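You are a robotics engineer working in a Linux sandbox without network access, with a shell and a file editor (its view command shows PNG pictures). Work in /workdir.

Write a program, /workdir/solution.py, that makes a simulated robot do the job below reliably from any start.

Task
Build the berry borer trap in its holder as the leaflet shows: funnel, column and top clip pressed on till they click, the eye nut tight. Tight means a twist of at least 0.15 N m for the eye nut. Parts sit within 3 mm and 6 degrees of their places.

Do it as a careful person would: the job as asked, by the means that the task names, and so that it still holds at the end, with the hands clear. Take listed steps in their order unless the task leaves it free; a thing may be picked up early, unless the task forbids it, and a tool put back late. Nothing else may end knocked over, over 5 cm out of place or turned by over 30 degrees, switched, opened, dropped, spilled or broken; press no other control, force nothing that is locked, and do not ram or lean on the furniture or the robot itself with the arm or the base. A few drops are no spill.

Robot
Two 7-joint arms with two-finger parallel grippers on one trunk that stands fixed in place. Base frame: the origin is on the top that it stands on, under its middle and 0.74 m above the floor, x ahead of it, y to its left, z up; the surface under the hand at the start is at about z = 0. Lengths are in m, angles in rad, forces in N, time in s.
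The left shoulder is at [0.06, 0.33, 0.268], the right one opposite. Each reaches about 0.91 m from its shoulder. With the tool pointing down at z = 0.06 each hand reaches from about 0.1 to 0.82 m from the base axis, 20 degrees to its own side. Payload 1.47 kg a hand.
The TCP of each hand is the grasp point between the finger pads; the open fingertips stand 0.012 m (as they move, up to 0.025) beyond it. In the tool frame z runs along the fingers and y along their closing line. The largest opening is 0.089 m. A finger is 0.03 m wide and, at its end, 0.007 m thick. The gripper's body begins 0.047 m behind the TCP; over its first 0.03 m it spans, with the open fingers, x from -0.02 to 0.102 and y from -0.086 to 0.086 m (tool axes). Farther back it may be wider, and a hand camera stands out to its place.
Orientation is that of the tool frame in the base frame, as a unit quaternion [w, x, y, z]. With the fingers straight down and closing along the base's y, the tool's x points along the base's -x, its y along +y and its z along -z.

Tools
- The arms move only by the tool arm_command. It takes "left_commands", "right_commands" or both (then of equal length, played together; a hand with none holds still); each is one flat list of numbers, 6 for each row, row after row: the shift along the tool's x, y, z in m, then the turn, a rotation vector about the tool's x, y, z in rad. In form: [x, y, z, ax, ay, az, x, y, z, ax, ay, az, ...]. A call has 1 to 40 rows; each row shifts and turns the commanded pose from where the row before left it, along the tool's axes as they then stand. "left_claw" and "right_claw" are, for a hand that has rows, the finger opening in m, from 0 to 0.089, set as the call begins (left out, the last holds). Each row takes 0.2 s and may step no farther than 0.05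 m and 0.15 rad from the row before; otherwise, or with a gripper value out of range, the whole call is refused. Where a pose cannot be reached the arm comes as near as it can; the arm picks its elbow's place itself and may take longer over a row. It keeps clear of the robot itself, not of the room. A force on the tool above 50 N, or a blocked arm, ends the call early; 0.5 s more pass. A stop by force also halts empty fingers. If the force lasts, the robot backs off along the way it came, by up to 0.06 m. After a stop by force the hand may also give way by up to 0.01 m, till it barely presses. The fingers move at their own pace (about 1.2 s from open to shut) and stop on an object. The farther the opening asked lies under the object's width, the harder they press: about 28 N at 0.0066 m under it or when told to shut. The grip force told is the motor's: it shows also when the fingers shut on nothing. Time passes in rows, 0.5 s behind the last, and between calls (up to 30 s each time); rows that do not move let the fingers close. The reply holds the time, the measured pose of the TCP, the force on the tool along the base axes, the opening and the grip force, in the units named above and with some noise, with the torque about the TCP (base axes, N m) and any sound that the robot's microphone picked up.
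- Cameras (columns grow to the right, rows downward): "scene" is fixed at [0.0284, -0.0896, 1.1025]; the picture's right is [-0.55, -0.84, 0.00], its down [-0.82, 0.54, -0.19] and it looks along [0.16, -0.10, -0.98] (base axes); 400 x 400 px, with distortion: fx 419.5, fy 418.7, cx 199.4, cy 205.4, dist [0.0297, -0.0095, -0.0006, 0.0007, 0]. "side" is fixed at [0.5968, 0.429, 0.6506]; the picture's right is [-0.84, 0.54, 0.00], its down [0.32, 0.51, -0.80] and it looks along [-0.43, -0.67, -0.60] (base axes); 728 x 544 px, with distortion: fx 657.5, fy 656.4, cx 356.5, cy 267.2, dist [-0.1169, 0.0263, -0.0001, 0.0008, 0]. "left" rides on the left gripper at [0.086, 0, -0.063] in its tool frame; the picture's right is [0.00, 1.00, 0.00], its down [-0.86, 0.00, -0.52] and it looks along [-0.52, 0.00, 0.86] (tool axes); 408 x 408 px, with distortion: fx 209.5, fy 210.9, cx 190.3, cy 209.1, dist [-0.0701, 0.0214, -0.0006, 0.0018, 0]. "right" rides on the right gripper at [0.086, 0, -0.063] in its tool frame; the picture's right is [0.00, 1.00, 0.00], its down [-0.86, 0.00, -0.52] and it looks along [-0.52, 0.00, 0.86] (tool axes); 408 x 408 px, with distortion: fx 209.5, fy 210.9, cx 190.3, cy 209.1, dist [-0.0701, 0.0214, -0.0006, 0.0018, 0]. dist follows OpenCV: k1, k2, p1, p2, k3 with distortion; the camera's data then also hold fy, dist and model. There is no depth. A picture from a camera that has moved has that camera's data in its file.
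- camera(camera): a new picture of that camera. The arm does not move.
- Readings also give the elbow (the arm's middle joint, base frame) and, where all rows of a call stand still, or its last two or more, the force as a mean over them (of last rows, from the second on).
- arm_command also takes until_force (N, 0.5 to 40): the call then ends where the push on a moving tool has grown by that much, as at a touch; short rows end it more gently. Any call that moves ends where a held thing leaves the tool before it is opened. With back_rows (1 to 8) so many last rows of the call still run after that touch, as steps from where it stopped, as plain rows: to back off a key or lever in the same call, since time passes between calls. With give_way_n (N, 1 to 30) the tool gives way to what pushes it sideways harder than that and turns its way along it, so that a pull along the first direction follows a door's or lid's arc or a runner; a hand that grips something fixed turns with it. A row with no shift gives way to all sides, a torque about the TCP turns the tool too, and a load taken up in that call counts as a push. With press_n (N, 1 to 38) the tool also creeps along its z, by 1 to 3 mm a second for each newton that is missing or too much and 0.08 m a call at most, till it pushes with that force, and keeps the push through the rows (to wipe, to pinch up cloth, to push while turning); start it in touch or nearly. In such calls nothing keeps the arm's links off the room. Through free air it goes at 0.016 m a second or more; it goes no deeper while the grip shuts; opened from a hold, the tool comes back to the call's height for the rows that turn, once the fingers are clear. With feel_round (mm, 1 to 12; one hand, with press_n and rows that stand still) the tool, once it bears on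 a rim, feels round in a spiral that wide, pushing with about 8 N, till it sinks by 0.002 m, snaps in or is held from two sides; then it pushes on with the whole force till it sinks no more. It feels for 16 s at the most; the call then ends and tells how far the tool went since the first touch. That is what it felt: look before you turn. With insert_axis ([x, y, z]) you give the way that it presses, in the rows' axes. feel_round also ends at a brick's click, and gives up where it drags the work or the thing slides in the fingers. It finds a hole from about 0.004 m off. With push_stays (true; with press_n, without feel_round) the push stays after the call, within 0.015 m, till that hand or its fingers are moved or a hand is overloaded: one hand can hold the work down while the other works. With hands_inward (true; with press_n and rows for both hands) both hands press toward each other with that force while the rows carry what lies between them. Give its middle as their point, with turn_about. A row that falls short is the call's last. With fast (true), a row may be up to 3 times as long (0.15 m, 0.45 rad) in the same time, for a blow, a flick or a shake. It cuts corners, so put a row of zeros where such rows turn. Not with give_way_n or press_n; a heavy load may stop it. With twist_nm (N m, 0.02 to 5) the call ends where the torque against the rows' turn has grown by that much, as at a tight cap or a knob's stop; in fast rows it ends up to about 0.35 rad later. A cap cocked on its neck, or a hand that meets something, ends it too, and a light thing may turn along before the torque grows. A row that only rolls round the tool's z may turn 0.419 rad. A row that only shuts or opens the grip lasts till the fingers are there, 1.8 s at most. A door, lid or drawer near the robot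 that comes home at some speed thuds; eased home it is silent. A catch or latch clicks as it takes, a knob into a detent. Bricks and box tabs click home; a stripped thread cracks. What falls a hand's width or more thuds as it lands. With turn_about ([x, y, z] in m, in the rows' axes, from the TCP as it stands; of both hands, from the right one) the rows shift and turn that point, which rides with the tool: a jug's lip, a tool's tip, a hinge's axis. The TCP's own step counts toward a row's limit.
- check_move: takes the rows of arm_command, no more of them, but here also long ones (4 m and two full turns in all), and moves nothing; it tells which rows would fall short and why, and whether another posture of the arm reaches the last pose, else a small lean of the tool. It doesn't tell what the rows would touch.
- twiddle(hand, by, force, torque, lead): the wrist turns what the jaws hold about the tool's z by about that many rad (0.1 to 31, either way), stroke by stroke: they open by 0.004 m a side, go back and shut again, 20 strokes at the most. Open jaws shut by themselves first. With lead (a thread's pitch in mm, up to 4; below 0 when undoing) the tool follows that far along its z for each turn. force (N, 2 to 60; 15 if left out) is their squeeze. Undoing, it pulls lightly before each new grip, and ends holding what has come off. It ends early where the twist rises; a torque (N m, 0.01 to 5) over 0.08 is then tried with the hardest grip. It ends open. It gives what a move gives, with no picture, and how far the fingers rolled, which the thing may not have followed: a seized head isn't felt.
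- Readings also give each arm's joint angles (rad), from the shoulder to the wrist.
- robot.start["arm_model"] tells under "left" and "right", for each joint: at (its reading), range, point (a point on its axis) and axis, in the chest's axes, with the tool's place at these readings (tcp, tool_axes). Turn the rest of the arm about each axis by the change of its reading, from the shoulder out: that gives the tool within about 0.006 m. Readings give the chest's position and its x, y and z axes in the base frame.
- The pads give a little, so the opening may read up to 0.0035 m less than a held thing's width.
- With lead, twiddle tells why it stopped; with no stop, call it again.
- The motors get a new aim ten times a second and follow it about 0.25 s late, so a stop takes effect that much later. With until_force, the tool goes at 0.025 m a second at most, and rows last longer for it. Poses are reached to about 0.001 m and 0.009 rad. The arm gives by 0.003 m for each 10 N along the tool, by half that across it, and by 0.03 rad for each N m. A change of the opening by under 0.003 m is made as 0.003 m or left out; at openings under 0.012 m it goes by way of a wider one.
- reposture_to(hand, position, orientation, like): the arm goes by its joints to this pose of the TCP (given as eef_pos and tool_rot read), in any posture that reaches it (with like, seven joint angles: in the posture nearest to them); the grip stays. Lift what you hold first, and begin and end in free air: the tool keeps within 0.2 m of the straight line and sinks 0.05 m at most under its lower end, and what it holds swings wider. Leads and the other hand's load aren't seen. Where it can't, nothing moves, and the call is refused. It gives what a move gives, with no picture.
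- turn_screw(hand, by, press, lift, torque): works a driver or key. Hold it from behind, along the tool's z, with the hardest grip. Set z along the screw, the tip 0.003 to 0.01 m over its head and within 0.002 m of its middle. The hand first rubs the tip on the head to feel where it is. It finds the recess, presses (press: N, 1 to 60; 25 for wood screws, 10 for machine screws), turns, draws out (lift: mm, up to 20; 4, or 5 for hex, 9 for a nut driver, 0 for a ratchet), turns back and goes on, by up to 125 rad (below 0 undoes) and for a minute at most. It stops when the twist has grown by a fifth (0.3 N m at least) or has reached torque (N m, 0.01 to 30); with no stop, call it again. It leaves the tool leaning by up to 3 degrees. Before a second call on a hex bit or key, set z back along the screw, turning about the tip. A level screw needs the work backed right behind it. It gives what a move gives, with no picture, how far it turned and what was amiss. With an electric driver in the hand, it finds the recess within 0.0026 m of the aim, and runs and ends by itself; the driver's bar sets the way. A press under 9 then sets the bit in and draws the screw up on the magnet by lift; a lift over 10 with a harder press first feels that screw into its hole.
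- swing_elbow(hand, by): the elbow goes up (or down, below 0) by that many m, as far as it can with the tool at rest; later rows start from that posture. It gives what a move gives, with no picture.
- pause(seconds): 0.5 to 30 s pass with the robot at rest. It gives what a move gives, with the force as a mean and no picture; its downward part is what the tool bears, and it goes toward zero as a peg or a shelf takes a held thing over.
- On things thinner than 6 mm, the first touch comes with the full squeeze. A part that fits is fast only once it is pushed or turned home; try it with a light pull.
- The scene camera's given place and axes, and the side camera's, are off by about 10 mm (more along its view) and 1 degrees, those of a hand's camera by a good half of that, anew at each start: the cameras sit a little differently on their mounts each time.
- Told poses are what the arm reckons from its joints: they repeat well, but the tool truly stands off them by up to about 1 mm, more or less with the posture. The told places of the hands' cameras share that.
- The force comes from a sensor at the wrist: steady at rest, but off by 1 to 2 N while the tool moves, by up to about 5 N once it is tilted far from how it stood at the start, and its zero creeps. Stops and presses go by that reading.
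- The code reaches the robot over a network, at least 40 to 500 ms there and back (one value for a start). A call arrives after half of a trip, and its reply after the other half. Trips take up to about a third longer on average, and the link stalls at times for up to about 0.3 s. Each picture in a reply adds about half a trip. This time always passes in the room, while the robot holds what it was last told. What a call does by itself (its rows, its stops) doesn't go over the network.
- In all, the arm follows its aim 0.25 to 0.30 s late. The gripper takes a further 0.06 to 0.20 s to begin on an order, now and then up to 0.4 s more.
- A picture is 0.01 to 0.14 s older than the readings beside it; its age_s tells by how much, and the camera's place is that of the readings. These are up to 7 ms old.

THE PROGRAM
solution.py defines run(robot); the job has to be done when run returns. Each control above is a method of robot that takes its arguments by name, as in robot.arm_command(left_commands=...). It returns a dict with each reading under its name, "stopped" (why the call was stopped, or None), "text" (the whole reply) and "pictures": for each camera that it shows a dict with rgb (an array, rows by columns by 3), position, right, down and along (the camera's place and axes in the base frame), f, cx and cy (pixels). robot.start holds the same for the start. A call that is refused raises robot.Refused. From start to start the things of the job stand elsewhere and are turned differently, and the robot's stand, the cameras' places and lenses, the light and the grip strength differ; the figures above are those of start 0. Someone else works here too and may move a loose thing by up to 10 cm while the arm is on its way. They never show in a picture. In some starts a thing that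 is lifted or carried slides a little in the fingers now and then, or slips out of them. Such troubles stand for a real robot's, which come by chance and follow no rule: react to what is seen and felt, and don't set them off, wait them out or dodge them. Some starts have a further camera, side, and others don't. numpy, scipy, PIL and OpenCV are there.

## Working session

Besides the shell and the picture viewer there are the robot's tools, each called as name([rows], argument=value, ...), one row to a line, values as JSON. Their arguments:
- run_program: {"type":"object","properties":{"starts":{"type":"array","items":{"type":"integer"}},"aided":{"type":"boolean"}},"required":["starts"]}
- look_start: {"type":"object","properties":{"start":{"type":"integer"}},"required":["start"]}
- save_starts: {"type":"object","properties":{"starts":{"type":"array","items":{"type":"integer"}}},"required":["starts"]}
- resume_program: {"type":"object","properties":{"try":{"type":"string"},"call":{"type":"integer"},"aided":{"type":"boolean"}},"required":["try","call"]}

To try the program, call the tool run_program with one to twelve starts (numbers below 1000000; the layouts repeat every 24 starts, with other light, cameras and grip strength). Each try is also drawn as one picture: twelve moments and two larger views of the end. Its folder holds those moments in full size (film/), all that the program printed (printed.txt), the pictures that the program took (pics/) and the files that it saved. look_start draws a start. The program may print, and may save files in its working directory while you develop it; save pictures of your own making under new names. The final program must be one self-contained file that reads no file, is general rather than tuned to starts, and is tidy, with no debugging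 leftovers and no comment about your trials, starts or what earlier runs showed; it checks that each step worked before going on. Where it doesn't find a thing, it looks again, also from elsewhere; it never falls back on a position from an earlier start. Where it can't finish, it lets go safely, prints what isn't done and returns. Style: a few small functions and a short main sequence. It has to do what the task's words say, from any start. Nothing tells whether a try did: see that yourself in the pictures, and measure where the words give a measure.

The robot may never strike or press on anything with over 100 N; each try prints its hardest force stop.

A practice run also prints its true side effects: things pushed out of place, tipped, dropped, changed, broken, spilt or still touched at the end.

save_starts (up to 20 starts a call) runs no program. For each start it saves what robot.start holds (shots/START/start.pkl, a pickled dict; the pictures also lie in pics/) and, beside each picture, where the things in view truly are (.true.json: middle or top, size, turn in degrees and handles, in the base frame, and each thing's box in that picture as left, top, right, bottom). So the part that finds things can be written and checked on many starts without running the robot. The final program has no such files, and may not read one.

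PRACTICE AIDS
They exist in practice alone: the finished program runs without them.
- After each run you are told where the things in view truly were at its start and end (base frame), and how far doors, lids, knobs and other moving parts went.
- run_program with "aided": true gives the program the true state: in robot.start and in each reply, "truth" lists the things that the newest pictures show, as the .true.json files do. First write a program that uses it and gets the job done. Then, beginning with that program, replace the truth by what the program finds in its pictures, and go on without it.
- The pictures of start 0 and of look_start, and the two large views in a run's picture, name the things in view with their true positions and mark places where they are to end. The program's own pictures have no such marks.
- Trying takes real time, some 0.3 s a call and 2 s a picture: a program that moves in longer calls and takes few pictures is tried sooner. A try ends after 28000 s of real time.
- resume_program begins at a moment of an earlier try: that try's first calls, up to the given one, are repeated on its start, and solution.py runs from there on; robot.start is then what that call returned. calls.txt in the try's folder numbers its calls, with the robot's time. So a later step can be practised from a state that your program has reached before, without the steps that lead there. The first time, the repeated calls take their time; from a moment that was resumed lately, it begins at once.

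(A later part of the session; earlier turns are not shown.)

```bash
cd /workdir && ls && ls runs | tail -20 && wc -l src/*.py && cat build.sh && ls runs/032_start117/pics
```

```text
build.sh
dev
old
pics
runs
shots
solution.py
src
start0
tmp
029_start112
029_start5
029_start6
030_start113
030_start114
030_start115
030_start116
031_start117
031_start118
031_start119
031_start120
031_start121
031_start122
031_start123
031_start124
031_start125
031_start126
031_start127
031_start128
032_start117
   91 src/a_poses.py
  123 src/b_shapes.py
  170 src/c_things.py
  339 src/d_sight.py
  318 src/e_arms.py
  182 src/f_cell.py
  470 src/g_job.py
 1693 total
#!/bin/bash
# usage: build.sh [final | "python lines" [extra files]]
cd /workdir; cat src/[a-y]_*.py > solution.py
if [ "$1" != final ]; then cat dev/harness.py >> solution.py; for f in "${@:2}"; do cat $f >> solution.py; done; echo "$1" >> solution.py; fi
python3 -c "import solution" && wc -l solution.py; rm -rf __pycache__
000_left.json
000_left.png
000_right.json
000_right.png
000_scene.json
000_scene.png
000_side.json
000_side.png
023_right.json
023_right.png
035_right.json
035_right.png
039_right.json
039_right.png
```

```bash
cd /workdir && cat src/a_poses.py src/b_shapes.py src/c_things.py
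```

```text
"""Build the berry borer trap in its holder.

Every thing is a small solid model whose edges are fitted to the pictures of the hand cameras.
One hand sets a part while the other watches from the side, so the part is aligned to its seat
as both are seen; a part that lies the wrong way round is passed from hand to hand.
"""
import copy
import itertools
from dataclasses import dataclass
from functools import cached_property
from operator import itemgetter

import cv2
import numpy as np
from scipy import ndimage
from scipy.sparse.csgraph import dijkstra
from scipy.spatial.distance import cdist
from scipy.spatial.transform import Rotation

PI = np.pi
MM = 0.001
DEG = PI / 180
X, Y, Z = np.eye(3)
FIRST = itemgetter(0)


class Trouble(Exception):
    """A step did not go as planned."""


# ---------------------------------------------------------------- poses (4 x 4 matrices, or stacks of them)

def unit(v):
    return v / np.linalg.norm(v, axis=-1, keepdims=True)


def pose(position=(0, 0, 0), turn=(0, 0, 0)):
    """The pose at a position, turned by a rotation vector or a rotation matrix."""
    T = np.eye(4)
    T[:3, :3] = turn if np.ndim(turn) == 2 else cv2.Rodrigues(np.array(turn, float))[0]
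    T[:3, 3] = position
    return T


def shift(x=0.0, y=0.0, z=0.0):
    return pose((x, y, z))


def spin(axis, angle):
    return pose(turn=axis * angle)


def spins(count):
    return np.array([spin(Z, 2 * PI * k / count) for k in range(count)])


inv = np.linalg.inv


def apply(T, points):
    return points @ T[:3, :3].T + T[:3, 3]


def turn_of(T):
    return Rotation.from_matrix(T[..., :3, :3]).as_rotvec()


def lean_of(T, upright=Z):
    """The angle between a pose's z axis and a direction."""
    return np.arccos(np.clip(T[..., :3, 2] @ upright, -1, 1))


def gap(A, B):
    """Distance and angle between two poses."""
    distance, chord = np.linalg.norm((A - B)[..., :3, 3], axis=-1), np.linalg.norm((A - B)[..., :3, :3], axis=(-2, -1))
    return distance, 2 * np.arcsin(np.minimum(chord / 8 ** 0.5, 1))


def is_near(A, B):
    """Whether a hand may go from one pose to another without a new plan."""
    distance, angle = gap(A, B)
    return distance < 0.02 and angle < 0.2


def between(A, B, share):
    """The pose that share of the straight way from A to B."""
    return pose(A[:3, 3] + share * (B[:3, 3] - A[:3, 3]), (A @ pose(turn=share * turn_of(inv(A) @ B)))[:3, :3])


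DOWN = spin(X, PI)


# ---------------------------------------------------------------- solids

def polygon(corners):
    angles = np.arange(corners) * 2 * PI / corners
    return np.c_[np.cos(angles), np.sin(angles)] / 2


SQUARE, ROUND, DISC = np.array([[1, -1], [1, 1], [-1, 1], [-1, -1]]) / 2, polygon(24), polygon(48)


def loft(outline, *levels):
    """A convex solid: an outline, scaled and lifted by each (size, z) of levels. Sizes in mm."""
    return np.array([np.c_[outline * size, np.full(len(outline), z)] for size, z in levels]) * MM


def box(x, y, z):
    """A box between the given bounds, in mm."""
    return loft(SQUARE * [x[1] - x[0], y[1] - y[0]] + [sum(x) / 2, sum(y) / 2], (1, z[0]), (1, z[1]))


def fourfold(*solids):
    return [apply(turn, solid) for turn in spins(4) for solid in solids]


def tube(outer, inner, z):
    return fourfold(box((inner / 2, outer / 2), (-outer / 2, outer / 2), z))


def hoop(radius, thickness, z):
    """A ring that stands in the x-z plane, as twelve straight pieces."""
    section = loft(polygon(12), (thickness, 0))[0] + radius * MM * X
    sections = [apply(shift(z=z * MM) @ spin(Y, -k * PI / 6), section) for k in range(13)]
    return [np.array(pair) for pair in zip(sections, sections[1:])]


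def bounding_planes(solid):
    """The planes (normal, offset) of a solid's bottom, its sides and its top."""
    ahead = np.roll(solid, -1, 1)
    sides = np.cross(ahead[:-1] - solid[1:], ahead[1:] - solid[:-1]).reshape(-1, 3)
    caps = np.cross(solid[[0, -1], 1] - solid[[0, -1], 0], solid[[0, -1], 2] - solid[[0, -1], 1])
    normals = unit(np.vstack([-caps[0], sides, caps[1]]))
    return np.c_[normals, (normals @ solid.reshape(-1, 3).T).max(1)]


def edges_of(solid):
    """Each edge as (from, to, index of one face, index of the other)."""
    rings, corners = solid.shape[:2]

    def face(ring, corner):
        return min(1 + ring * corners + corner % corners, 1 + (rings - 1) * corners) if ring >= 0 else 0

    for ring, corner in itertools.product(range(rings), range(corners)):
        yield solid[ring, corner], solid[ring, (corner + 1) % corners], face(ring - 1, corner), face(ring, corner)
        if ring < rings - 1:
            yield solid[ring, corner], solid[ring + 1, corner], face(ring, corner - 1), face(ring, corner)


class Shape:
    """A union of convex solids."""

    def __init__(self, *solids):
        self.solids = solids
        planes = [bounding_planes(solid) for solid in solids]
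        self.normals, self.offsets = np.vstack(planes)[:, :3], np.vstack(planes)[:, 3]
        self.starts = np.cumsum([0] + [len(p) for p in planes[:-1]])
        self.corners = np.vstack([solid.reshape(-1, 3) for solid in solids])
        self.low, self.high = self.corners.min(0), self.corners.max(0)
        self.middle, self.radius = (self.low + self.high) / 2, np.linalg.norm(self.high - self.low) / 2

    def box_distance(self, points):
        x, y, z = outside = np.abs(points - self.middle).T - (self.high - self.middle)[:, None]
        return np.sqrt((np.maximum(outside, 0) ** 2).sum(0)) + np.minimum(np.maximum(x, np.maximum(y, z)), 0)

    def distance(self, points):
        """A close lower bound of each point's distance, below zero inside."""
        return np.maximum.reduceat(points @ self.normals.T - self.offsets, self.starts, axis=1).min(1)

    def hides(self, points, eye, margin):
        """Whether the shape, grown by a margin, lies between each point and the eye."""
        rate = (eye - points) @ self.normals.T + 1e-12
        share = (self.offsets + margin - points @ self.normals.T) / rate
        enter = np.maximum.reduceat(np.where(rate < 0, share, 0), self.starts, axis=1)
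        leave = np.minimum.reduceat(np.where(rate > 0, share, 1), self.starts, axis=1)
        return (np.maximum(enter, 0) < np.minimum(leave, 1)).any(1)

    @cached_property
    def edges(self):
        """Points along the free edges, each with its edge's direction and the normals of its two faces."""
        samples = []
        for solid, start in zip(self.solids, self.starts):
            for a, b, i, j in edges_of(solid):
                count = max(1, round(np.linalg.norm(b - a) / (1 * MM + self.radius / 40)))
                faces = self.normals[start + i], self.normals[start + j]
                samples += [(a + (b - a) * (k + 0.5) / count, unit(b - a), *faces) for k in range(count)]
        points, along, first, second = samples = np.array(samples).transpose(1, 0, 2)
        free = [self.distance(points + 0.2 * MM * (one - 0.4 * other)) > 0
                for one, other in ((first, second), (second, first))]
        return samples[:, free[0] & free[1]]

    def outline(self, eye):
        """The edge points that show from the eye as a contour or a sharp crease, and their directions."""
        points, along, first, second = self.edges
        a, b = ((eye - points) * first).sum(1), ((eye - points) * second).sum(1)
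        crease = (np.minimum(a, b) > 0) & ((first * second).sum(1) < 0.5)
        index = np.flatnonzero((a * b < 0) | crease)
        index = index[~self.hides(points[index], eye, -0.1 * MM)]
        return points[index], along[index]

    @cached_property
    def filling(self):
        """Points spread through the inside."""
        points = np.random.default_rng(0).uniform(self.low, self.high, (4000, 3))
        return points[self.distance(points) < 0][:60]

    @cached_property
    def balls(self):
        """Balls (x, y, z, radius) that cover the shape."""
        points = np.vstack([self.corners, self.edges[0]])
        cells = np.unique(np.floor((points - self.middle) / (0.3 * self.radius)), axis=0, return_inverse=True)[1]
        groups = [points[cells.ravel() == cell] for cell in range(cells.max() + 1)]
        return np.array([(*g.mean(0), np.linalg.norm(g - g.mean(0), axis=1).max()) for g in groups])


# ---------------------------------------------------------------- the gripper

def tip_depth(width):
    """How far the fingertips stand beyond the TCP at this opening."""
    return np.sqrt(0.055 ** 2 - (width / 2 - 0.009) ** 2) - 0.030


def hand_balls(width):
    """Balls (x, y, z, radius) that cover the gripper at each opening, in the tool frame; the last two, its camera."""
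    width = np.asarray(width)
    finger = [(x, 3.5, -z, 3.5) for x in (-11.5, -4, 4, 11.5) for z in (3.5, 11, 19)]
    finger += [(x, 8, -z, 8) for x in (-7, 7) for z in (28, 40)] + [(0, 12, -52, 16), (0, 24, -70, 16)]
    finger = np.array(finger) * MM + np.stack([0 * width, width / 2, tip_depth(width), 0 * width], -1)[..., None, :]
    body = np.array([(0, y * side, z, r) for side in (1, -1) for y, z, r in ((20, -68, 24), (22, -95, 36))]
                    + [(0, 0, -130, 50), (-40, 0, -85, 28), (58, 0, -88, 14), (91, 0, -70, 22)]) * MM
    return np.concatenate([finger, finger * [1, -1, 1, 1], np.broadcast_to(body, np.shape(width) + body.shape)], -2)


def carried(poses, balls):
    """Balls given in a frame, at each pose of that frame."""
    centres = balls[..., :3] @ np.swapaxes(poses[..., :3, :3], -1, -2) + poses[..., None, :3, 3]
    return np.concatenate([centres, np.broadcast_to(balls[..., 3:], centres.shape[:-1] + (1,))], -1)


def room_between(balls, others):
    """The least distance between two sets of balls, for each row of them."""
    if others.ndim == 2:
        distances = cdist(others[:, :3], balls[..., :3].reshape(-1, 3)) - others[:, 3:]
        return (distances.min(0).reshape(balls.shape[:-1]) - balls[..., 3]).min(-1)
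    offsets = balls[..., None, :3] - others[..., None, :, :3]
    return (np.sqrt(np.einsum("...i,...i", offsets, offsets)) - balls[..., 3:] - others[..., None, :, 3]).min((-1, -2))


def room_among(balls, things, enough=0.05):
    """The least distance between a set of balls and some things, for each row of balls."""
    rows = balls.reshape(-1, *balls.shape[-2:])
    least = np.full(len(rows), enough)
    for thing in things:
        bulk, reach = thing.kind.bulk, rows[..., 3] + thing.kind.berth
        room = cdist(apply(thing.pose, bulk.middle[None]), rows.reshape(-1, 4)[:, :3]).reshape(reach.shape) - bulk.radius - reach
        for distance in (bulk.box_distance, bulk.distance):
            near = (room < least[:, None]) & (least[:, None] > -0.01)
            if near.any():
                room[near] = np.maximum(room[near], distance(apply(inv(thing.pose), rows[near][:, :3])) - reach[near])
        least = np.minimum(least, room.min(1))
    return least.reshape(balls.shape[:-2])


# ---------------------------------------------------------------- the things of the job

# A grip: the tool's pose in the thing's frame, and so on. In a rough one the thing may settle anyhow.
GRIP = np.dtype([("tool", float, (4, 4)), ("width", float), ("cost", float), ("rough", bool)])
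WIDEST = 89 * MM
AJAR = 14 * MM  # how much wider than a thing the fingers open


@dataclass(eq=False)
class Kind:
    """A kind of thing, in its own frame: z up from its foot."""
    name: str
    shape: Shape
    colour: list = None
    symmetry: int = 4  # how many turns about z look alike
    tilts: tuple = ((0, 0),)  # the ways it can lie, the usual one first: degrees about z, then degrees of tipping
    pinches: tuple = ()  # where fingers can hold it: (x, z, closing axis, width, bite, cost), in mm
    rolls: bool = False  # whether it can roll about z between the fingers
    reversible: bool = False  # whether it looks much the same end for end
    berth: float = 0.0  # how much wider the arms keep from it
    bulk: Shape = None  # what the arms keep from, where that is more than what is seen

    def __post_init__(self):
        self.bulk = self.bulk or self.shape

    @cached_property
    def rests(self):
        """Its poses at rest on the bench, with its middle over the origin."""
        turns = [spin(X, tip * DEG) @ spin(Z, about * DEG) @ pose(-self.shape.middle) for about, tip in self.tilts]
        return [shift(z=-apply(turn, self.bulk.corners)[:, 2].min()) @ turn for turn in turns]

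    @cached_property
    def grips(self):
        """Grips from all sides of each pinch that leave the rest of the thing untouched."""
        grips = []
        for x, z, axis, width, bite, cost in self.pinches:
            across = unit(np.cross(axis, -Z))
            straight = pose((x * MM, 0, z * MM), np.c_[across, axis, np.cross(across, axis)])
            for angle, flip, aside, share in itertools.product(range(0, 360, 15), spins(2), (0, -9, 9), (1, 0.55)):
                tip = straight @ spin(Y, angle * DEG) @ flip @ shift(aside * MM, 0, share * bite * MM)
                grips.append((tip @ shift(z=-tip_depth(width * MM)), width * MM,
                              cost + 0.04 * abs(aside) + 1.2 * (1 - share), False))
        grips = np.array(grips, GRIP)
        hands = [carried(grips["tool"] @ shift(z=-back), hand_balls(grips["width"] + wider))
                 for back, wider in ((0, 2 * MM), (0, AJAR), (12 * MM, AJAR), (25 * MM, AJAR))]
        return grips[room_among(np.concatenate(hands, 1), [Thing(self, np.eye(4))], 2 * MM) > 0.2 * MM]


@dataclass(eq=False)
class Thing:
    kind: Kind
    pose: np.ndarray

    @property
    def middle(self):
        return apply(self.pose, self.kind.shape.middle)

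    @property
    def name(self):
        return self.kind.name


def besides(thing, things):
    return [other for other in things if other is not thing]


# Colours against the bench's, as logarithms of brightness, red to green and yellow to blue:
# the mean and the spread of each shade, the most telling shade first.
WHITE = [((0.45, -0.1, -0.17), (0.45, 0.07, 0.08))]
BLACK = [((-0.6, -0.11, -0.2), (0.3, 0.07, 0.09)), ((-1.3, -0.06, -0.18), (0.35, 0.12, 0.11))]
STEEL = [((0.05, -0.18, -0.3), (0.45, 0.07, 0.1))]
GREEN = [((-0.3, -0.6, -0.05), (0.55, 0.22, 0.15))]
RED = [((-0.4, 0.85, 0.32), (0.5, 0.3, 0.2))]
YELLOW = [((-0.15, 0.07, 0.85), (0.5, 0.1, 0.3))]
WOOD = [((0.57, 0.015, 0.12), (0.22, 0.06, 0.07))]
DARK_WOOD = [((0.2, 0.15, 0.3), (0.3, 0.1, 0.13))]
BENCH_COLOUR = (4.7, 0.1, 0.17), (0.6, 0.11, 0.15)

HOLDER = Kind("holder", Shape(*tube(110, 51.6, (8, 33)), loft(SQUARE, (106, 0), (106, 8.1))), WOOD)
RACK = Kind("rack", Shape(box((-35, 35), (-90, 90), (0, 20))), DARK_WOOD, 2)
SHEET = shift(0, -0.0962, 0.003) @ spin(X, 60.7 * DEG)
LEAFLET = Kind("leaflet", Shape(apply(SHEET, box((-210, 210), (0, 302), (-2, 0)))), WHITE, 1, berth=3 * MM,
               bulk=Shape(np.array([box((-210, 210), (-97, 97), (0, 0))[0], box((-210, 210), (50, 56), (267, 267))[0]])))
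JAR = Kind("catch jar", Shape(*tube(50, 44.6, (0, 62)), loft(SQUARE, (48, 0), (48, 4))), WHITE, reversible=True,
           tilts=((0, 0), (0, 90), (0, 180)), pinches=((0, 50, Y, 50, 14, 0), (0, 14, Y, 50, 14, 0.5)))
STRAINER = Kind("lift strainer", Shape(*tube(42, 36, (0, 9)), loft(SQUARE, (40, 0), (40, 2)),
                                       loft(ROUND, (6, 1), (6, 62)), loft(ROUND, (9, 61), (13, 63), (13, 76), (9, 78))),
                GREEN, tilts=((0, 0), (0, 102)), rolls=True,
                pinches=((0, 70, Y, 13, 8, 0), (0, 30, Y, 6, 10, 0.5), (0, 4.5, Y, 42, 8, 1)))
FUNNEL = Kind("funnel", Shape(loft(SQUARE, (57, 0), (57, 14.4)), loft(DISC, (43, 14), (43, 23.6)),
                              loft(DISC, (43, 23.5), (134, 49.7)), loft(SQUARE, (26, 48), (26, 50)),
                              loft(SQUARE, (17, 49), (17, 66.4), (13.5, 68.2)),
                              *fourfold(box((0, 65.3), (-5, 5), (48.7, 50)), box((62.3, 65.3), (-4.8, 4.8), (49, 76)),
                                        box((52, 65.3), (1.8, 4.8), (49, 76)), box((52, 65.3), (-4.8, -1.8), (49, 76)))),
              RED, tilts=((0, 0), (0, 52), (0, 180)), pinches=((0, 60, Y, 17, 8.5, 0), (0, 7, Y, 57, 6, 0.5)))
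COLUMN = Kind("column", Shape(*tube(24, 18.4, (0, 85)), *fourfold(box((11, 18), (1.85, 4.85), (0, 73)),
                                                                 box((11, 18), (-4.85, -1.85), (0, 73)))),
              BLACK, tilts=((0, 90), (45, 90), (0, 0), (0, 180)), reversible=True,
              pinches=((0, 60, Y, 36, 10, 0), (0, 42, Y, 36, 10, 0.3), (0, 18, Y, 36, 10, 0.5), (15, 30, Y, 9.7, 2.3, 1.5)))
VANE = Kind("vane", Shape(box((-24.5, 24.5), (-1.5, 1.5), (0, 72))), RED, 2, tilts=((0, 90),),
            pinches=((0, 56, Y, 3, 12, 0), (0, 16, Y, 3, 12, 0.5), (0, 18, X, 49, 1.6, 1), (0, 54, X, 49, 1.6, 1)))
SLOT_PITCH = 36 * MM
SLOTS = [shift(0, (k - 1.5) * SLOT_PITCH, 4 * MM) for k in range(4)]
ROW = Kind("row of vanes", Shape(*[apply(slot, box((-24.5, 24.5), (-1.5, 1.5), (16, 72))) for slot in SLOTS]), RED, 2,
           bulk=RACK.shape)
VIAL = Kind("lure vial", Shape(loft(ROUND, (16, 0), (16, 42)), loft(ROUND, (14, 41), (14, 50.3), (10.6, 52))), YELLOW + WHITE, 12,
            reversible=True, tilts=((0, 0), (0, 90), (0, 180)), pinches=((0, 37, Y, 16, 7, 0), (0, 10, Y, 16, 7, 0.5)))
CLIP = Kind("top clip", Shape(loft(SQUARE, (31, 0), (31, 33)), loft(ROUND, (6, 32), (6, 57)),
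                              *fourfold(box((0, 28), (-4, 4), (0, 3.5)))),
            WHITE, tilts=((0, 0), (0, 112), (45, 90)), rolls=True, pinches=((0, 22, Y, 31, 12, 0), (0, 48, Y, 6, 8, 0.8)))
ROOF = Kind("rain roof", Shape(loft(DISC, (136, 0), (136, 3), (38, 20)), loft(ROUND, (30, 19), (30, 31))), GREEN, 12,
            tilts=((0, 0), (0, 152), (0, 180)), pinches=((0, 27, Y, 30, 5.5, 0), (62, 1.9, unit(X + 2.9 * Z), 6, 4, 1.5)))
NUT = Kind("eye nut", Shape(loft(ROUND, (22, 0), (22, 13)), *hoop(11, 6, 24.2)), STEEL, 2, tilts=((0, 110), (0, 0)), rolls=True,
           pinches=((0, 26, Y, 6, 9, 0), *[(0, 7, unit(X + k * 0.18 * Y), 22, 7, 0.5 + k * k) for k in (0, 1, -1)]))

BENCH = Kind("bench", Shape(box((-2000, 2000), (-2000, 2000), (-100, 0))))
CLUTTER = Kind("whatever is not yet found", Shape(box((250, 2000), (-2000, 2000), (0, 280))))
WALL = Kind("wall", Shape(box((-2000, 2000), (0, 300), (0, 650))))
MAST = Kind("camera mast", Shape(loft(ROUND, (104, 0), (104, 50), (70, 88)), box((-118, 55), (-27, 27), (82, 108)),
                                 apply(shift(-0.02, 0, 0.1) @ spin(Y, -0.38), box((-25, 25), (-22, 22), (0, 900)))),
            berth=5 * MM)
```

```bash
cd /workdir && cat src/d_sight.py
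```

```text
# ---------------------------------------------------------------- sight

SURE, PLAUSIBLE = 0.29, 0.17  # agreements

# How loose a thing's pose is: in metres along three axes, and in degrees about them.
ON_BENCH = (0.02, 0.02, 0.3 * MM), (0.3, 0.3, 20)
IN_HAND = (0.01, 0.01, 1.5 * MM), (1, 1, 15)  # z along the closing line
ANYHOW = 0.01, 15


def narrowed(loose):
    """How loose a pose still is once it has been measured."""
    return np.minimum(loose[0], MM), np.minimum(loose[1], 1.5)


class Slack:
    """How far some things, or a camera, may be off along and about the axes of a frame."""

    def __init__(self, metres, degrees, frame=None, things=()):
        self.spread = np.r_[np.broadcast_to(metres, 3), np.broadcast_to(degrees, 3) * DEG]
        self.frame, self.things = frame, things
        self.found = np.zeros(6)  # the correction so far, in units of the spread

    @property
    def pose(self):
        return pose(*(self.found * self.spread).reshape(2, 3))

    def correct(self, step):
        before = self.pose
        self.found = self.found + step
        for thing in self.things:
            thing.pose = self.frame @ self.pose @ inv(self.frame @ before) @ thing.pose


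def sample(image, pixels):
    """The image's values at some pixels, interpolated."""
    flat = pixels.reshape(-1, pixels.shape[-2], 2).astype(np.float32)
    values = cv2.remap(image, flat, None, cv2.INTER_LINEAR, borderMode=cv2.BORDER_REPLICATE)
    return values.reshape(pixels.shape[:-1] + image.shape[2:])


def doubled(normals):
    """Unit vectors at twice the angle, so that opposite normals count alike."""
    x, y = normals.T
    return np.c_[x * x - y * y, 2 * x * y]


class View:
    """A picture, with the robot as it stood."""

    def __init__(self, picture, mount, robot_balls):
        self.image = cv2.GaussianBlur(picture["rgb"].astype(np.float32), (0, 0), 0.6)
        axes = Rotation.from_matrix(np.c_[picture["right"], picture["down"], picture["along"]])
        self.told, self.mount, self.drift = pose(picture["position"], axes.as_matrix()), mount, Slack(0.8 * MM, 0.15)
        self.lens = np.array([[picture["f"], 0, picture["cx"]], [0, picture["fy"], picture["cy"]], [0, 0, 1]])
        self.distortion = np.array(picture["dist"], float)
        grid = np.mgrid[1.5:self.image.shape[0]:4, 1.5:self.image.shape[1]:4][::-1].transpose(1, 2, 0)
        rays = cv2.undistortPoints(grid.reshape(-1, 1, 2), self.lens, self.distortion).reshape(grid.shape)
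        rays = unit(np.dstack([rays, np.ones(grid.shape[:2])])) @ self.pose[:3, :3].T
        centres = robot_balls[:, :3] - self.eye
        along = rays @ centres.T
        struck = (along > 0) & ((centres ** 2).sum(1) - along ** 2 < (robot_balls[:, 3] + MM) ** 2)
        self.robot_depth = np.where(struck, along, 9).min(-1)
        colours = self.colours(self.image[2::4, 2::4])
        bench = (rays[..., 2] < -0.4) & (self.robot_depth == 9) & (np.abs(colours - BENCH_COLOUR[0]) < BENCH_COLOUR[1]).all(-1)
        self.bench_colour = np.median(np.vstack([colours[bench], np.tile(BENCH_COLOUR[0], (50, 1))]), 0)

    @property
    def pose(self):
        return self.told @ self.mount.pose @ self.drift.pose

    @property
    def eye(self):
        return self.pose[:3, 3]

    @staticmethod
    def colours(rgb):
        return np.log(rgb + 8) @ np.array([[1 / 3, 1, 0.5], [1 / 3, -1, 0.5], [1 / 3, 0, -1]], np.float32)

    def likeness(self, shades, rgb):
        """How much some of the picture's values are like one of some shades, from 0 to 1."""
        seen = self.colours(rgb) - self.bench_colour
        return 1 / (1 + np.min([(((seen - mean) / spread) ** 2).mean(-1) for mean, spread in shades], 0) ** 3)

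    def project(self, points):
        """The pixels of some points, and whether the picture shows them unhidden by the robot."""
        local = apply(inv(self.pose), points)
        x, y = (local[..., i] / np.maximum(local[..., 2], MM) for i in (0, 1))
        k1, k2, p1, p2, k3 = self.distortion
        r = np.minimum(x * x + y * y, 3)
        gain = 1 + r * (k1 + r * (k2 + r * k3))
        u = (x * gain + 2 * p1 * x * y + p2 * (r + 2 * x * x)) * self.lens[0, 0] + self.lens[0, 2]
        v = (y * gain + 2 * p2 * x * y + p1 * (r + 2 * y * y)) * self.lens[1, 1] + self.lens[1, 2]
        shown = (local[..., 2] > 0.02) & (u > 2) & (v > 2) & (u < self.image.shape[1] - 3) & (v < self.image.shape[0] - 3)
        depth = self.robot_depth[(v * shown / 4).astype(int), (u * shown / 4).astype(int)]
        return np.stack([u, v], -1), shown & ((local ** 2).sum(-1) < depth ** 2)

    def scale(self, point):
        """How many pixels a metre takes up at a point."""
        return self.lens[0, 0] / np.linalg.norm(point - self.eye)

    def shows(self, points, things):
        """Whether the picture shows some points, unhidden by the robot and by some things."""
        shown, eye = self.project(points)[1], self.eye
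        rays = unit(points - eye)
        for thing in things:
            shape, frame = thing.kind.shape, inv(thing.pose)
            near = shown & (np.linalg.norm(np.cross(rays, thing.middle - eye), axis=1) < shape.radius)
            if near.any():
                shown[near] = ~shape.hides(apply(frame, points[near]), apply(frame, eye), -0.1 * MM)
        return shown

    def outline(self, thing, others):
        """The points of a thing's outline that show, their pixels, and the outline's normals there."""
        points, along = thing.kind.shape.outline(apply(inv(thing.pose), self.eye))
        points, along = apply(thing.pose, points), along @ thing.pose[:3, :3].T
        shown = self.shows(points, besides(thing, others))
        pixels = self.project(points[shown])[0]
        tangents = self.project(points[shown] + 0.1 * MM * along[shown])[0] - pixels
        return points[shown], pixels, unit(tangents[:, ::-1] * [1, -1] + 1e-12)

    @cached_property
    def edges(self):
        """For each pixel, how much it lies on an edge, as a vector at twice the angle of the edge's normal."""
        scale = np.linalg.norm(self.image, axis=2, keepdims=True) + 40
        gx, gy = (cv2.Scharr(self.image, -1, *order) / (32 * scale) for order in ((1, 0), (0, 1)))
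        vectors = np.dstack([(gx * gx - gy * gy).sum(2), 2 * (gx * gy).sum(2)])
        strength = np.sqrt(np.linalg.norm(vectors, axis=2)) + 1e-6
        return vectors / (strength * (cv2.dilate(strength, np.ones((3, 3))) + 0.02))[..., None]

    def without(self, things):
        """This view, less the edges that some things account for."""
        view, marks = copy.copy(self), np.ones(self.image.shape[:2], np.uint8)
        for thing in things:
            columns, rows = self.outline(thing, things)[1].round().astype(int).T
            marks[rows, columns] = 0
        view.edges = self.edges * cv2.erode(marks, None)[..., None]
        return view

    def uncovered(self, things):
        """For each pixel, whether neither the robot nor one of some things is there."""
        covered = cv2.resize((self.robot_depth < 9).astype(np.uint8), self.image.shape[1::-1])
        for thing in things:
            for solid in (thing.kind.bulk if thing.kind.berth else thing.kind.shape).solids:
                corners = apply(thing.pose, solid.reshape(-1, 3))
                corners = np.vstack([corners, (corners + np.roll(corners, 1, 0)) / 2, (corners + corners[::-1]) / 2])
                corners = corners[apply(inv(self.pose), corners)[:, 2] > 0.02]
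                if len(corners):
                    cv2.fillConvexPoly(covered, cv2.convexHull(self.project(corners)[0].round().astype(np.int32)), 1)
        return 1 - cv2.dilate(covered, None, iterations=2)

    def nearest_edges(self, pixels, normals, reach):
        """How far along each normal the best edge lies, and how clear it is."""
        steps = np.arange(-reach - 1, reach + 1.01, 0.5)
        line = pixels[:, None] + steps[:, None] * normals[:, None]
        profile = sum(sample(self.image, line + k * normals[:, None, ::-1] * [1, -1]) for k in (-1, 0, 1)) / 3
        slope = np.linalg.norm(profile[:, 2:] - profile[:, :-2], axis=-1)
        before, here, after = slope[:, :-2], slope[:, 1:-1], slope[:, 2:]
        contrast = (here >= before) * (here > after) * here / (np.linalg.norm(profile[:, 2:-2], axis=-1) + 40)
        offsets = steps[2:-2] + 0.25 * (before - after) / np.minimum(before - 2 * here + after, -1e-6)
        best = np.arange(len(pixels)), (np.sqrt(contrast) * np.exp(-(steps[2:-2] / reach) ** 2)).argmax(1)
        return np.clip(offsets[best], -reach, reach), np.minimum(contrast[best] / 0.1, 1) ** 2


def fit(views, things, slacks, others, reaches=(4, 2.5, 1.5, 1.5)):
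    """Correct the slacks, and each view's drift, till the things' outlines lie on the pictures' edges."""
    slacks = list(slacks) + [view.drift for view in views]
    for reach in reaches:
        blocks = []
        for view, thing in itertools.product(views, things):
            points, pixels, normals = view.outline(thing, others)
            if len(points) < 5:
                continue
            moved = view.project(points + 0.01 * MM * np.eye(3)[:, None])[0]
            gradient = ((moved - pixels) * normals).sum(-1).T / (0.01 * MM)
            rows = np.zeros((len(points), len(slacks), 6))
            for i, slack in enumerate(slacks):
                if thing in slack.things or slack in (view.mount, view.drift):
                    frame, sense = (slack.frame, 1) if slack.things else (view.pose, -1)
                    levers = np.stack([gradient, np.cross(points - frame[:3, 3], gradient)], 1) @ frame[:3, :3]
                    rows[:, i] = sense * levers.reshape(-1, 6) * slack.spread
            blocks.append((rows.reshape(len(points), -1), *view.nearest_edges(pixels, normals, reach)))
        if not blocks:
            return
        rows, offsets, clarity = map(np.concatenate, zip(*blocks))
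        found, step = np.concatenate([slack.found for slack in slacks]), np.zeros(rows.shape[1])
        for scale in np.array([2, 1, 1, 1]) * max(0.5, reach / 4):
            weighted = rows.T * (clarity / (1 + ((offsets - rows @ step) / scale) ** 2) ** 2 / (3 * scale) ** 2)
            step = np.linalg.solve(weighted @ rows + np.eye(len(step)), weighted @ offsets - found)
        for slack, part in zip(slacks, step.reshape(-1, 6)):
            slack.correct(part)


def agreement(thing, views, others, shifts=np.zeros((1, 3)), blurs=None):
    """How well a thing's outline and colour agree with the pictures, from 0 to 1, for each of some shifts."""
    sums, counts = np.zeros((2, len(shifts))), np.zeros((2, 1))
    for i, view in enumerate(views):
        points, _, normals = view.outline(thing, others)
        filling = apply(thing.pose, thing.kind.shape.filling)
        filling = filling[view.shows(filling, besides(thing, others))]
        if len(points) > 4 and len(filling):
            stride = len(points) // 120 + 1 if blurs else 1
            edges = sample(blurs[i] if blurs else view.edges, view.project(points[::stride] + shifts[:, None])[0])
            sums[0] += stride * (edges * doubled(normals[::stride])).sum((1, 2))
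            sums[1] += view.likeness(thing.kind.colour, sample(view.image, view.project(filling + shifts[:, None])[0])).sum(1)
            counts += [[len(points)], [len(filling)]]
    outline, colour = sums / (counts + [[50], [3]])
    return outline * (0.25 + 0.75 * np.minimum(colour / 0.6, 1))


def right_way_round(thing, views, others):
    """A thing's pose, turned end for end if clearly more of its outline then lies on edges."""
    middle = pose(thing.kind.shape.middle)
    poses, support = [thing.pose, thing.pose @ middle @ DOWN @ inv(middle)], [8, 0]
    for view, i in itertools.product(views, (0, 1)):
        _, pixels, normals = view.outline(Thing(thing.kind, poses[i]), besides(thing, others))
        if len(pixels):
            support[i] += (sample(view.edges, pixels) * doubled(normals)).sum() - 0.3 * len(pixels)
    return poses[np.argmax(support)]


def best_fit(thing, guesses, views, others, axes, loose, reach):
    """Fit a thing from each of some poses, loose along and about some axes; returns the best agreement and its pose."""
    results, drifts = [(0.0, thing.pose)], [view.drift.found for view in views]
    for thing.pose in guesses:
        fit(views, [thing], [Slack(*loose, pose(thing.middle, axes), [thing])], others, (reach, reach, 2.5, 1.5))
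        if thing.kind.reversible:
            thing.pose = right_way_round(thing, views, others)
        results.append((agreement(thing, views, others)[0], thing.pose))
        for view, drift in zip(views, drifts):
            view.drift.found = drift
    return max(results, key=FIRST)


def search(thing, views, others, frame, span, turn, loose, trust=1.0):
    """Try a thing's poses across a frame's x-y plane and about its z axis, fit the best; returns its agreement.

    A pose close to its present one is preferred by the factor trust.
    """
    start, step, axes = thing.pose, max(span / 5, 2 * MM), frame[:3, :3]
    offsets = np.arange(-round(span / step), round(span / step) + 1) * step
    shifts = np.array(list(itertools.product(offsets, offsets))) @ axes[:, :2].T
    angles = np.linspace(-turn, turn, 2 * int(np.ceil(turn / max(2 * step / thing.kind.shape.radius, 0.07))) + 1)
    turned = [frame @ spin(Z, angle) @ inv(frame) @ start for angle in angles]
    widths = [step * view.scale(thing.middle) for view in views]
    blurs = [cv2.GaussianBlur(view.edges, (0, 0), 0.6 * width) for view, width in zip(views, widths)]
    scores = np.array([agreement(Thing(thing.kind, T), views, besides(thing, others), shifts, blurs)
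                       for T in turned]).reshape(len(angles), len(offsets), len(offsets))
    scores[scores < ndimage.maximum_filter(scores, 3)] = 0
    peaks = [pose(shifts[best % len(shifts)]) @ turned[best // len(shifts)]
             for best in np.argsort(-scores, axis=None)[:4] if scores.flat[best] > 0.6 * scores.max() > 0]
    close = best_fit(thing, [start], views, others, axes, narrowed(loose), 3)
    anywhere = best_fit(thing, [start] + peaks, views, others, axes, loose, round(1.5 + np.median(widths)))
    rating, thing.pose = close if trust * close[0] > anywhere[0] else anywhere
    return rating


def search_anyhow(kind, spot, views, others):
    """The thing of a kind that agrees best with the pictures, near a spot and turned any way, and its agreement."""
    step = 1.5 * MM + kind.shape.radius / 14
    places = spot + step * np.mgrid[-8:9, -8:9, -8:9].reshape(3, -1).T
    lattice = np.mgrid[-11:12, -11:12].reshape(2, -1).T[:, None]
    turns = [pose(turn=turn) @ pose(-kind.shape.middle) for turn in Rotation.random(2400 // kind.symmetry, 0).as_matrix()]
    scores = np.zeros((len(turns), len(places)), np.float32)
    for view in views:
        width, centre = step * view.scale(spot), view.project(spot)[0]
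        coloured = cv2.dilate(view.likeness(kind.colour, view.image), None, iterations=2).astype(np.float32)
        blur = cv2.GaussianBlur(view.edges * coloured[..., None], (0, 0), 0.6 * width)
        nearest = cdist((view.project(places)[0] - centre) / width, lattice[:, 0]).argmin(1)
        for turn, score in zip(turns, scores):
            _, pixels, normals = view.outline(Thing(kind, pose(spot) @ turn), [])
            stride = len(pixels) // 80 + 1
            if len(pixels):
                edges = sample(blur, pixels[::stride] + width * lattice).reshape(len(lattice), -1)
                score += (edges @ doubled(normals[::stride]).ravel())[nearest] / (len(pixels) / stride + 10)
    guesses = [pose(places[scores[i].argmax()]) @ turns[i] for i in np.argsort(-scores.max(1))[:24]]
    thing, reach = Thing(kind, guesses[0]), round(2 + 1.3 * step * views[0].scale(spot))
    rating, thing.pose = best_fit(thing, guesses, views, others, np.eye(3), ANYHOW, reach)
    return rating, thing


def likely_spots(kind, heights, views, others):
    """The places at some heights where the pictures best show a patch of a kind's colour and size, beside other things."""
    step = max(4 * MM, kind.shape.radius / 10)
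    points = np.stack(np.meshgrid(np.arange(-0.17, 1.05, step), np.arange(-0.9, 0.6, step), heights), -1).swapaxes(1, 2)
    votes, counts = np.zeros((2, *points.shape[:-1]))
    for view in views:
        pixels, shown = view.project(points)
        weight = shown * sample(view.uncovered(others), pixels) / ((points - view.eye) ** 2).sum(-1)
        votes += weight * sample(view.likeness(kind.colour[:1], view.image), pixels)
        counts += weight
    votes /= counts + 2
    size = kind.shape.radius / step * np.array([1, 0, 1])
    patches = ndimage.gaussian_filter(votes, 0.3 * size) - ndimage.gaussian_filter(votes, size)
    patches[patches < ndimage.maximum_filter(patches, int(size[0]) + 2)] = 0
    best = np.argsort(-patches, axis=None)[:6]
    return points.reshape(-1, 3)[best[patches.flat[best] > 0.02]]


def best_views(thing, views, others):
    """The nearest of the views that show much of a thing."""
    filling, others = apply(thing.pose, thing.kind.shape.filling), besides(thing, others)
    shares = [view.shows(filling, others).mean() for view in views]
    showing = [view for view, share in zip(views, shares) if share > 0.35 * max(shares)]
    return sorted(showing, key=lambda view: -view.scale(thing.middle))[:4 + int(20 * thing.kind.shape.radius)]


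def sighting(kind, place, views, others, span=4 * MM, turn=0.0):
    """The agreement of a thing of a kind that stands at about a place, and that thing."""
    thing = Thing(kind, place)
    views = best_views(thing, views, others)
    rating = search(thing, views, others, pose(thing.middle), span, turn, ON_BENCH) if views else 0.0
    return rating if len(views) > 1 else min(rating, PLAUSIBLE), thing


def sighting_at_rest(kind, rest, spot, views, others):
    turn = PI / kind.symmetry if lean_of(rest) % PI < 0.01 else PI
    return sighting(kind, pose(spot * [1, 1, 0]) @ rest, views, others, 5 * MM + 0.55 * kind.shape.radius, turn)


def usual_sightings(kind, views, others):
    """Sightings of a thing that stands on the bench in its usual way."""
    for spot in likely_spots(kind, [apply(kind.rests[0], kind.shape.filling)[:, 2].mean()], views, others):
        yield sighting_at_rest(kind, kind.rests[0], spot, views, others)


def best_sighting(kind, places, spots, views, others):
    """The best sighting at some places, or near some spots: at rest on the bench or, if that agrees better, anyhow."""
    results = [(0.0, None)] + [sighting(kind, place, views, others) for place in places]
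    for spot in spots:
        if spot[2] < kind.shape.radius + 0.04:
            results += [sighting_at_rest(kind, rest, spot, views, others) for rest in kind.rests]
        near = best_views(Thing(kind, pose(spot - kind.shape.middle)), views, others)
        if kind.pinches and len(near) > 1:
            rating, thing = search_anyhow(kind, spot, near, others)
            results.append((rating / 1.15, thing))
    return max(results, key=FIRST)
```

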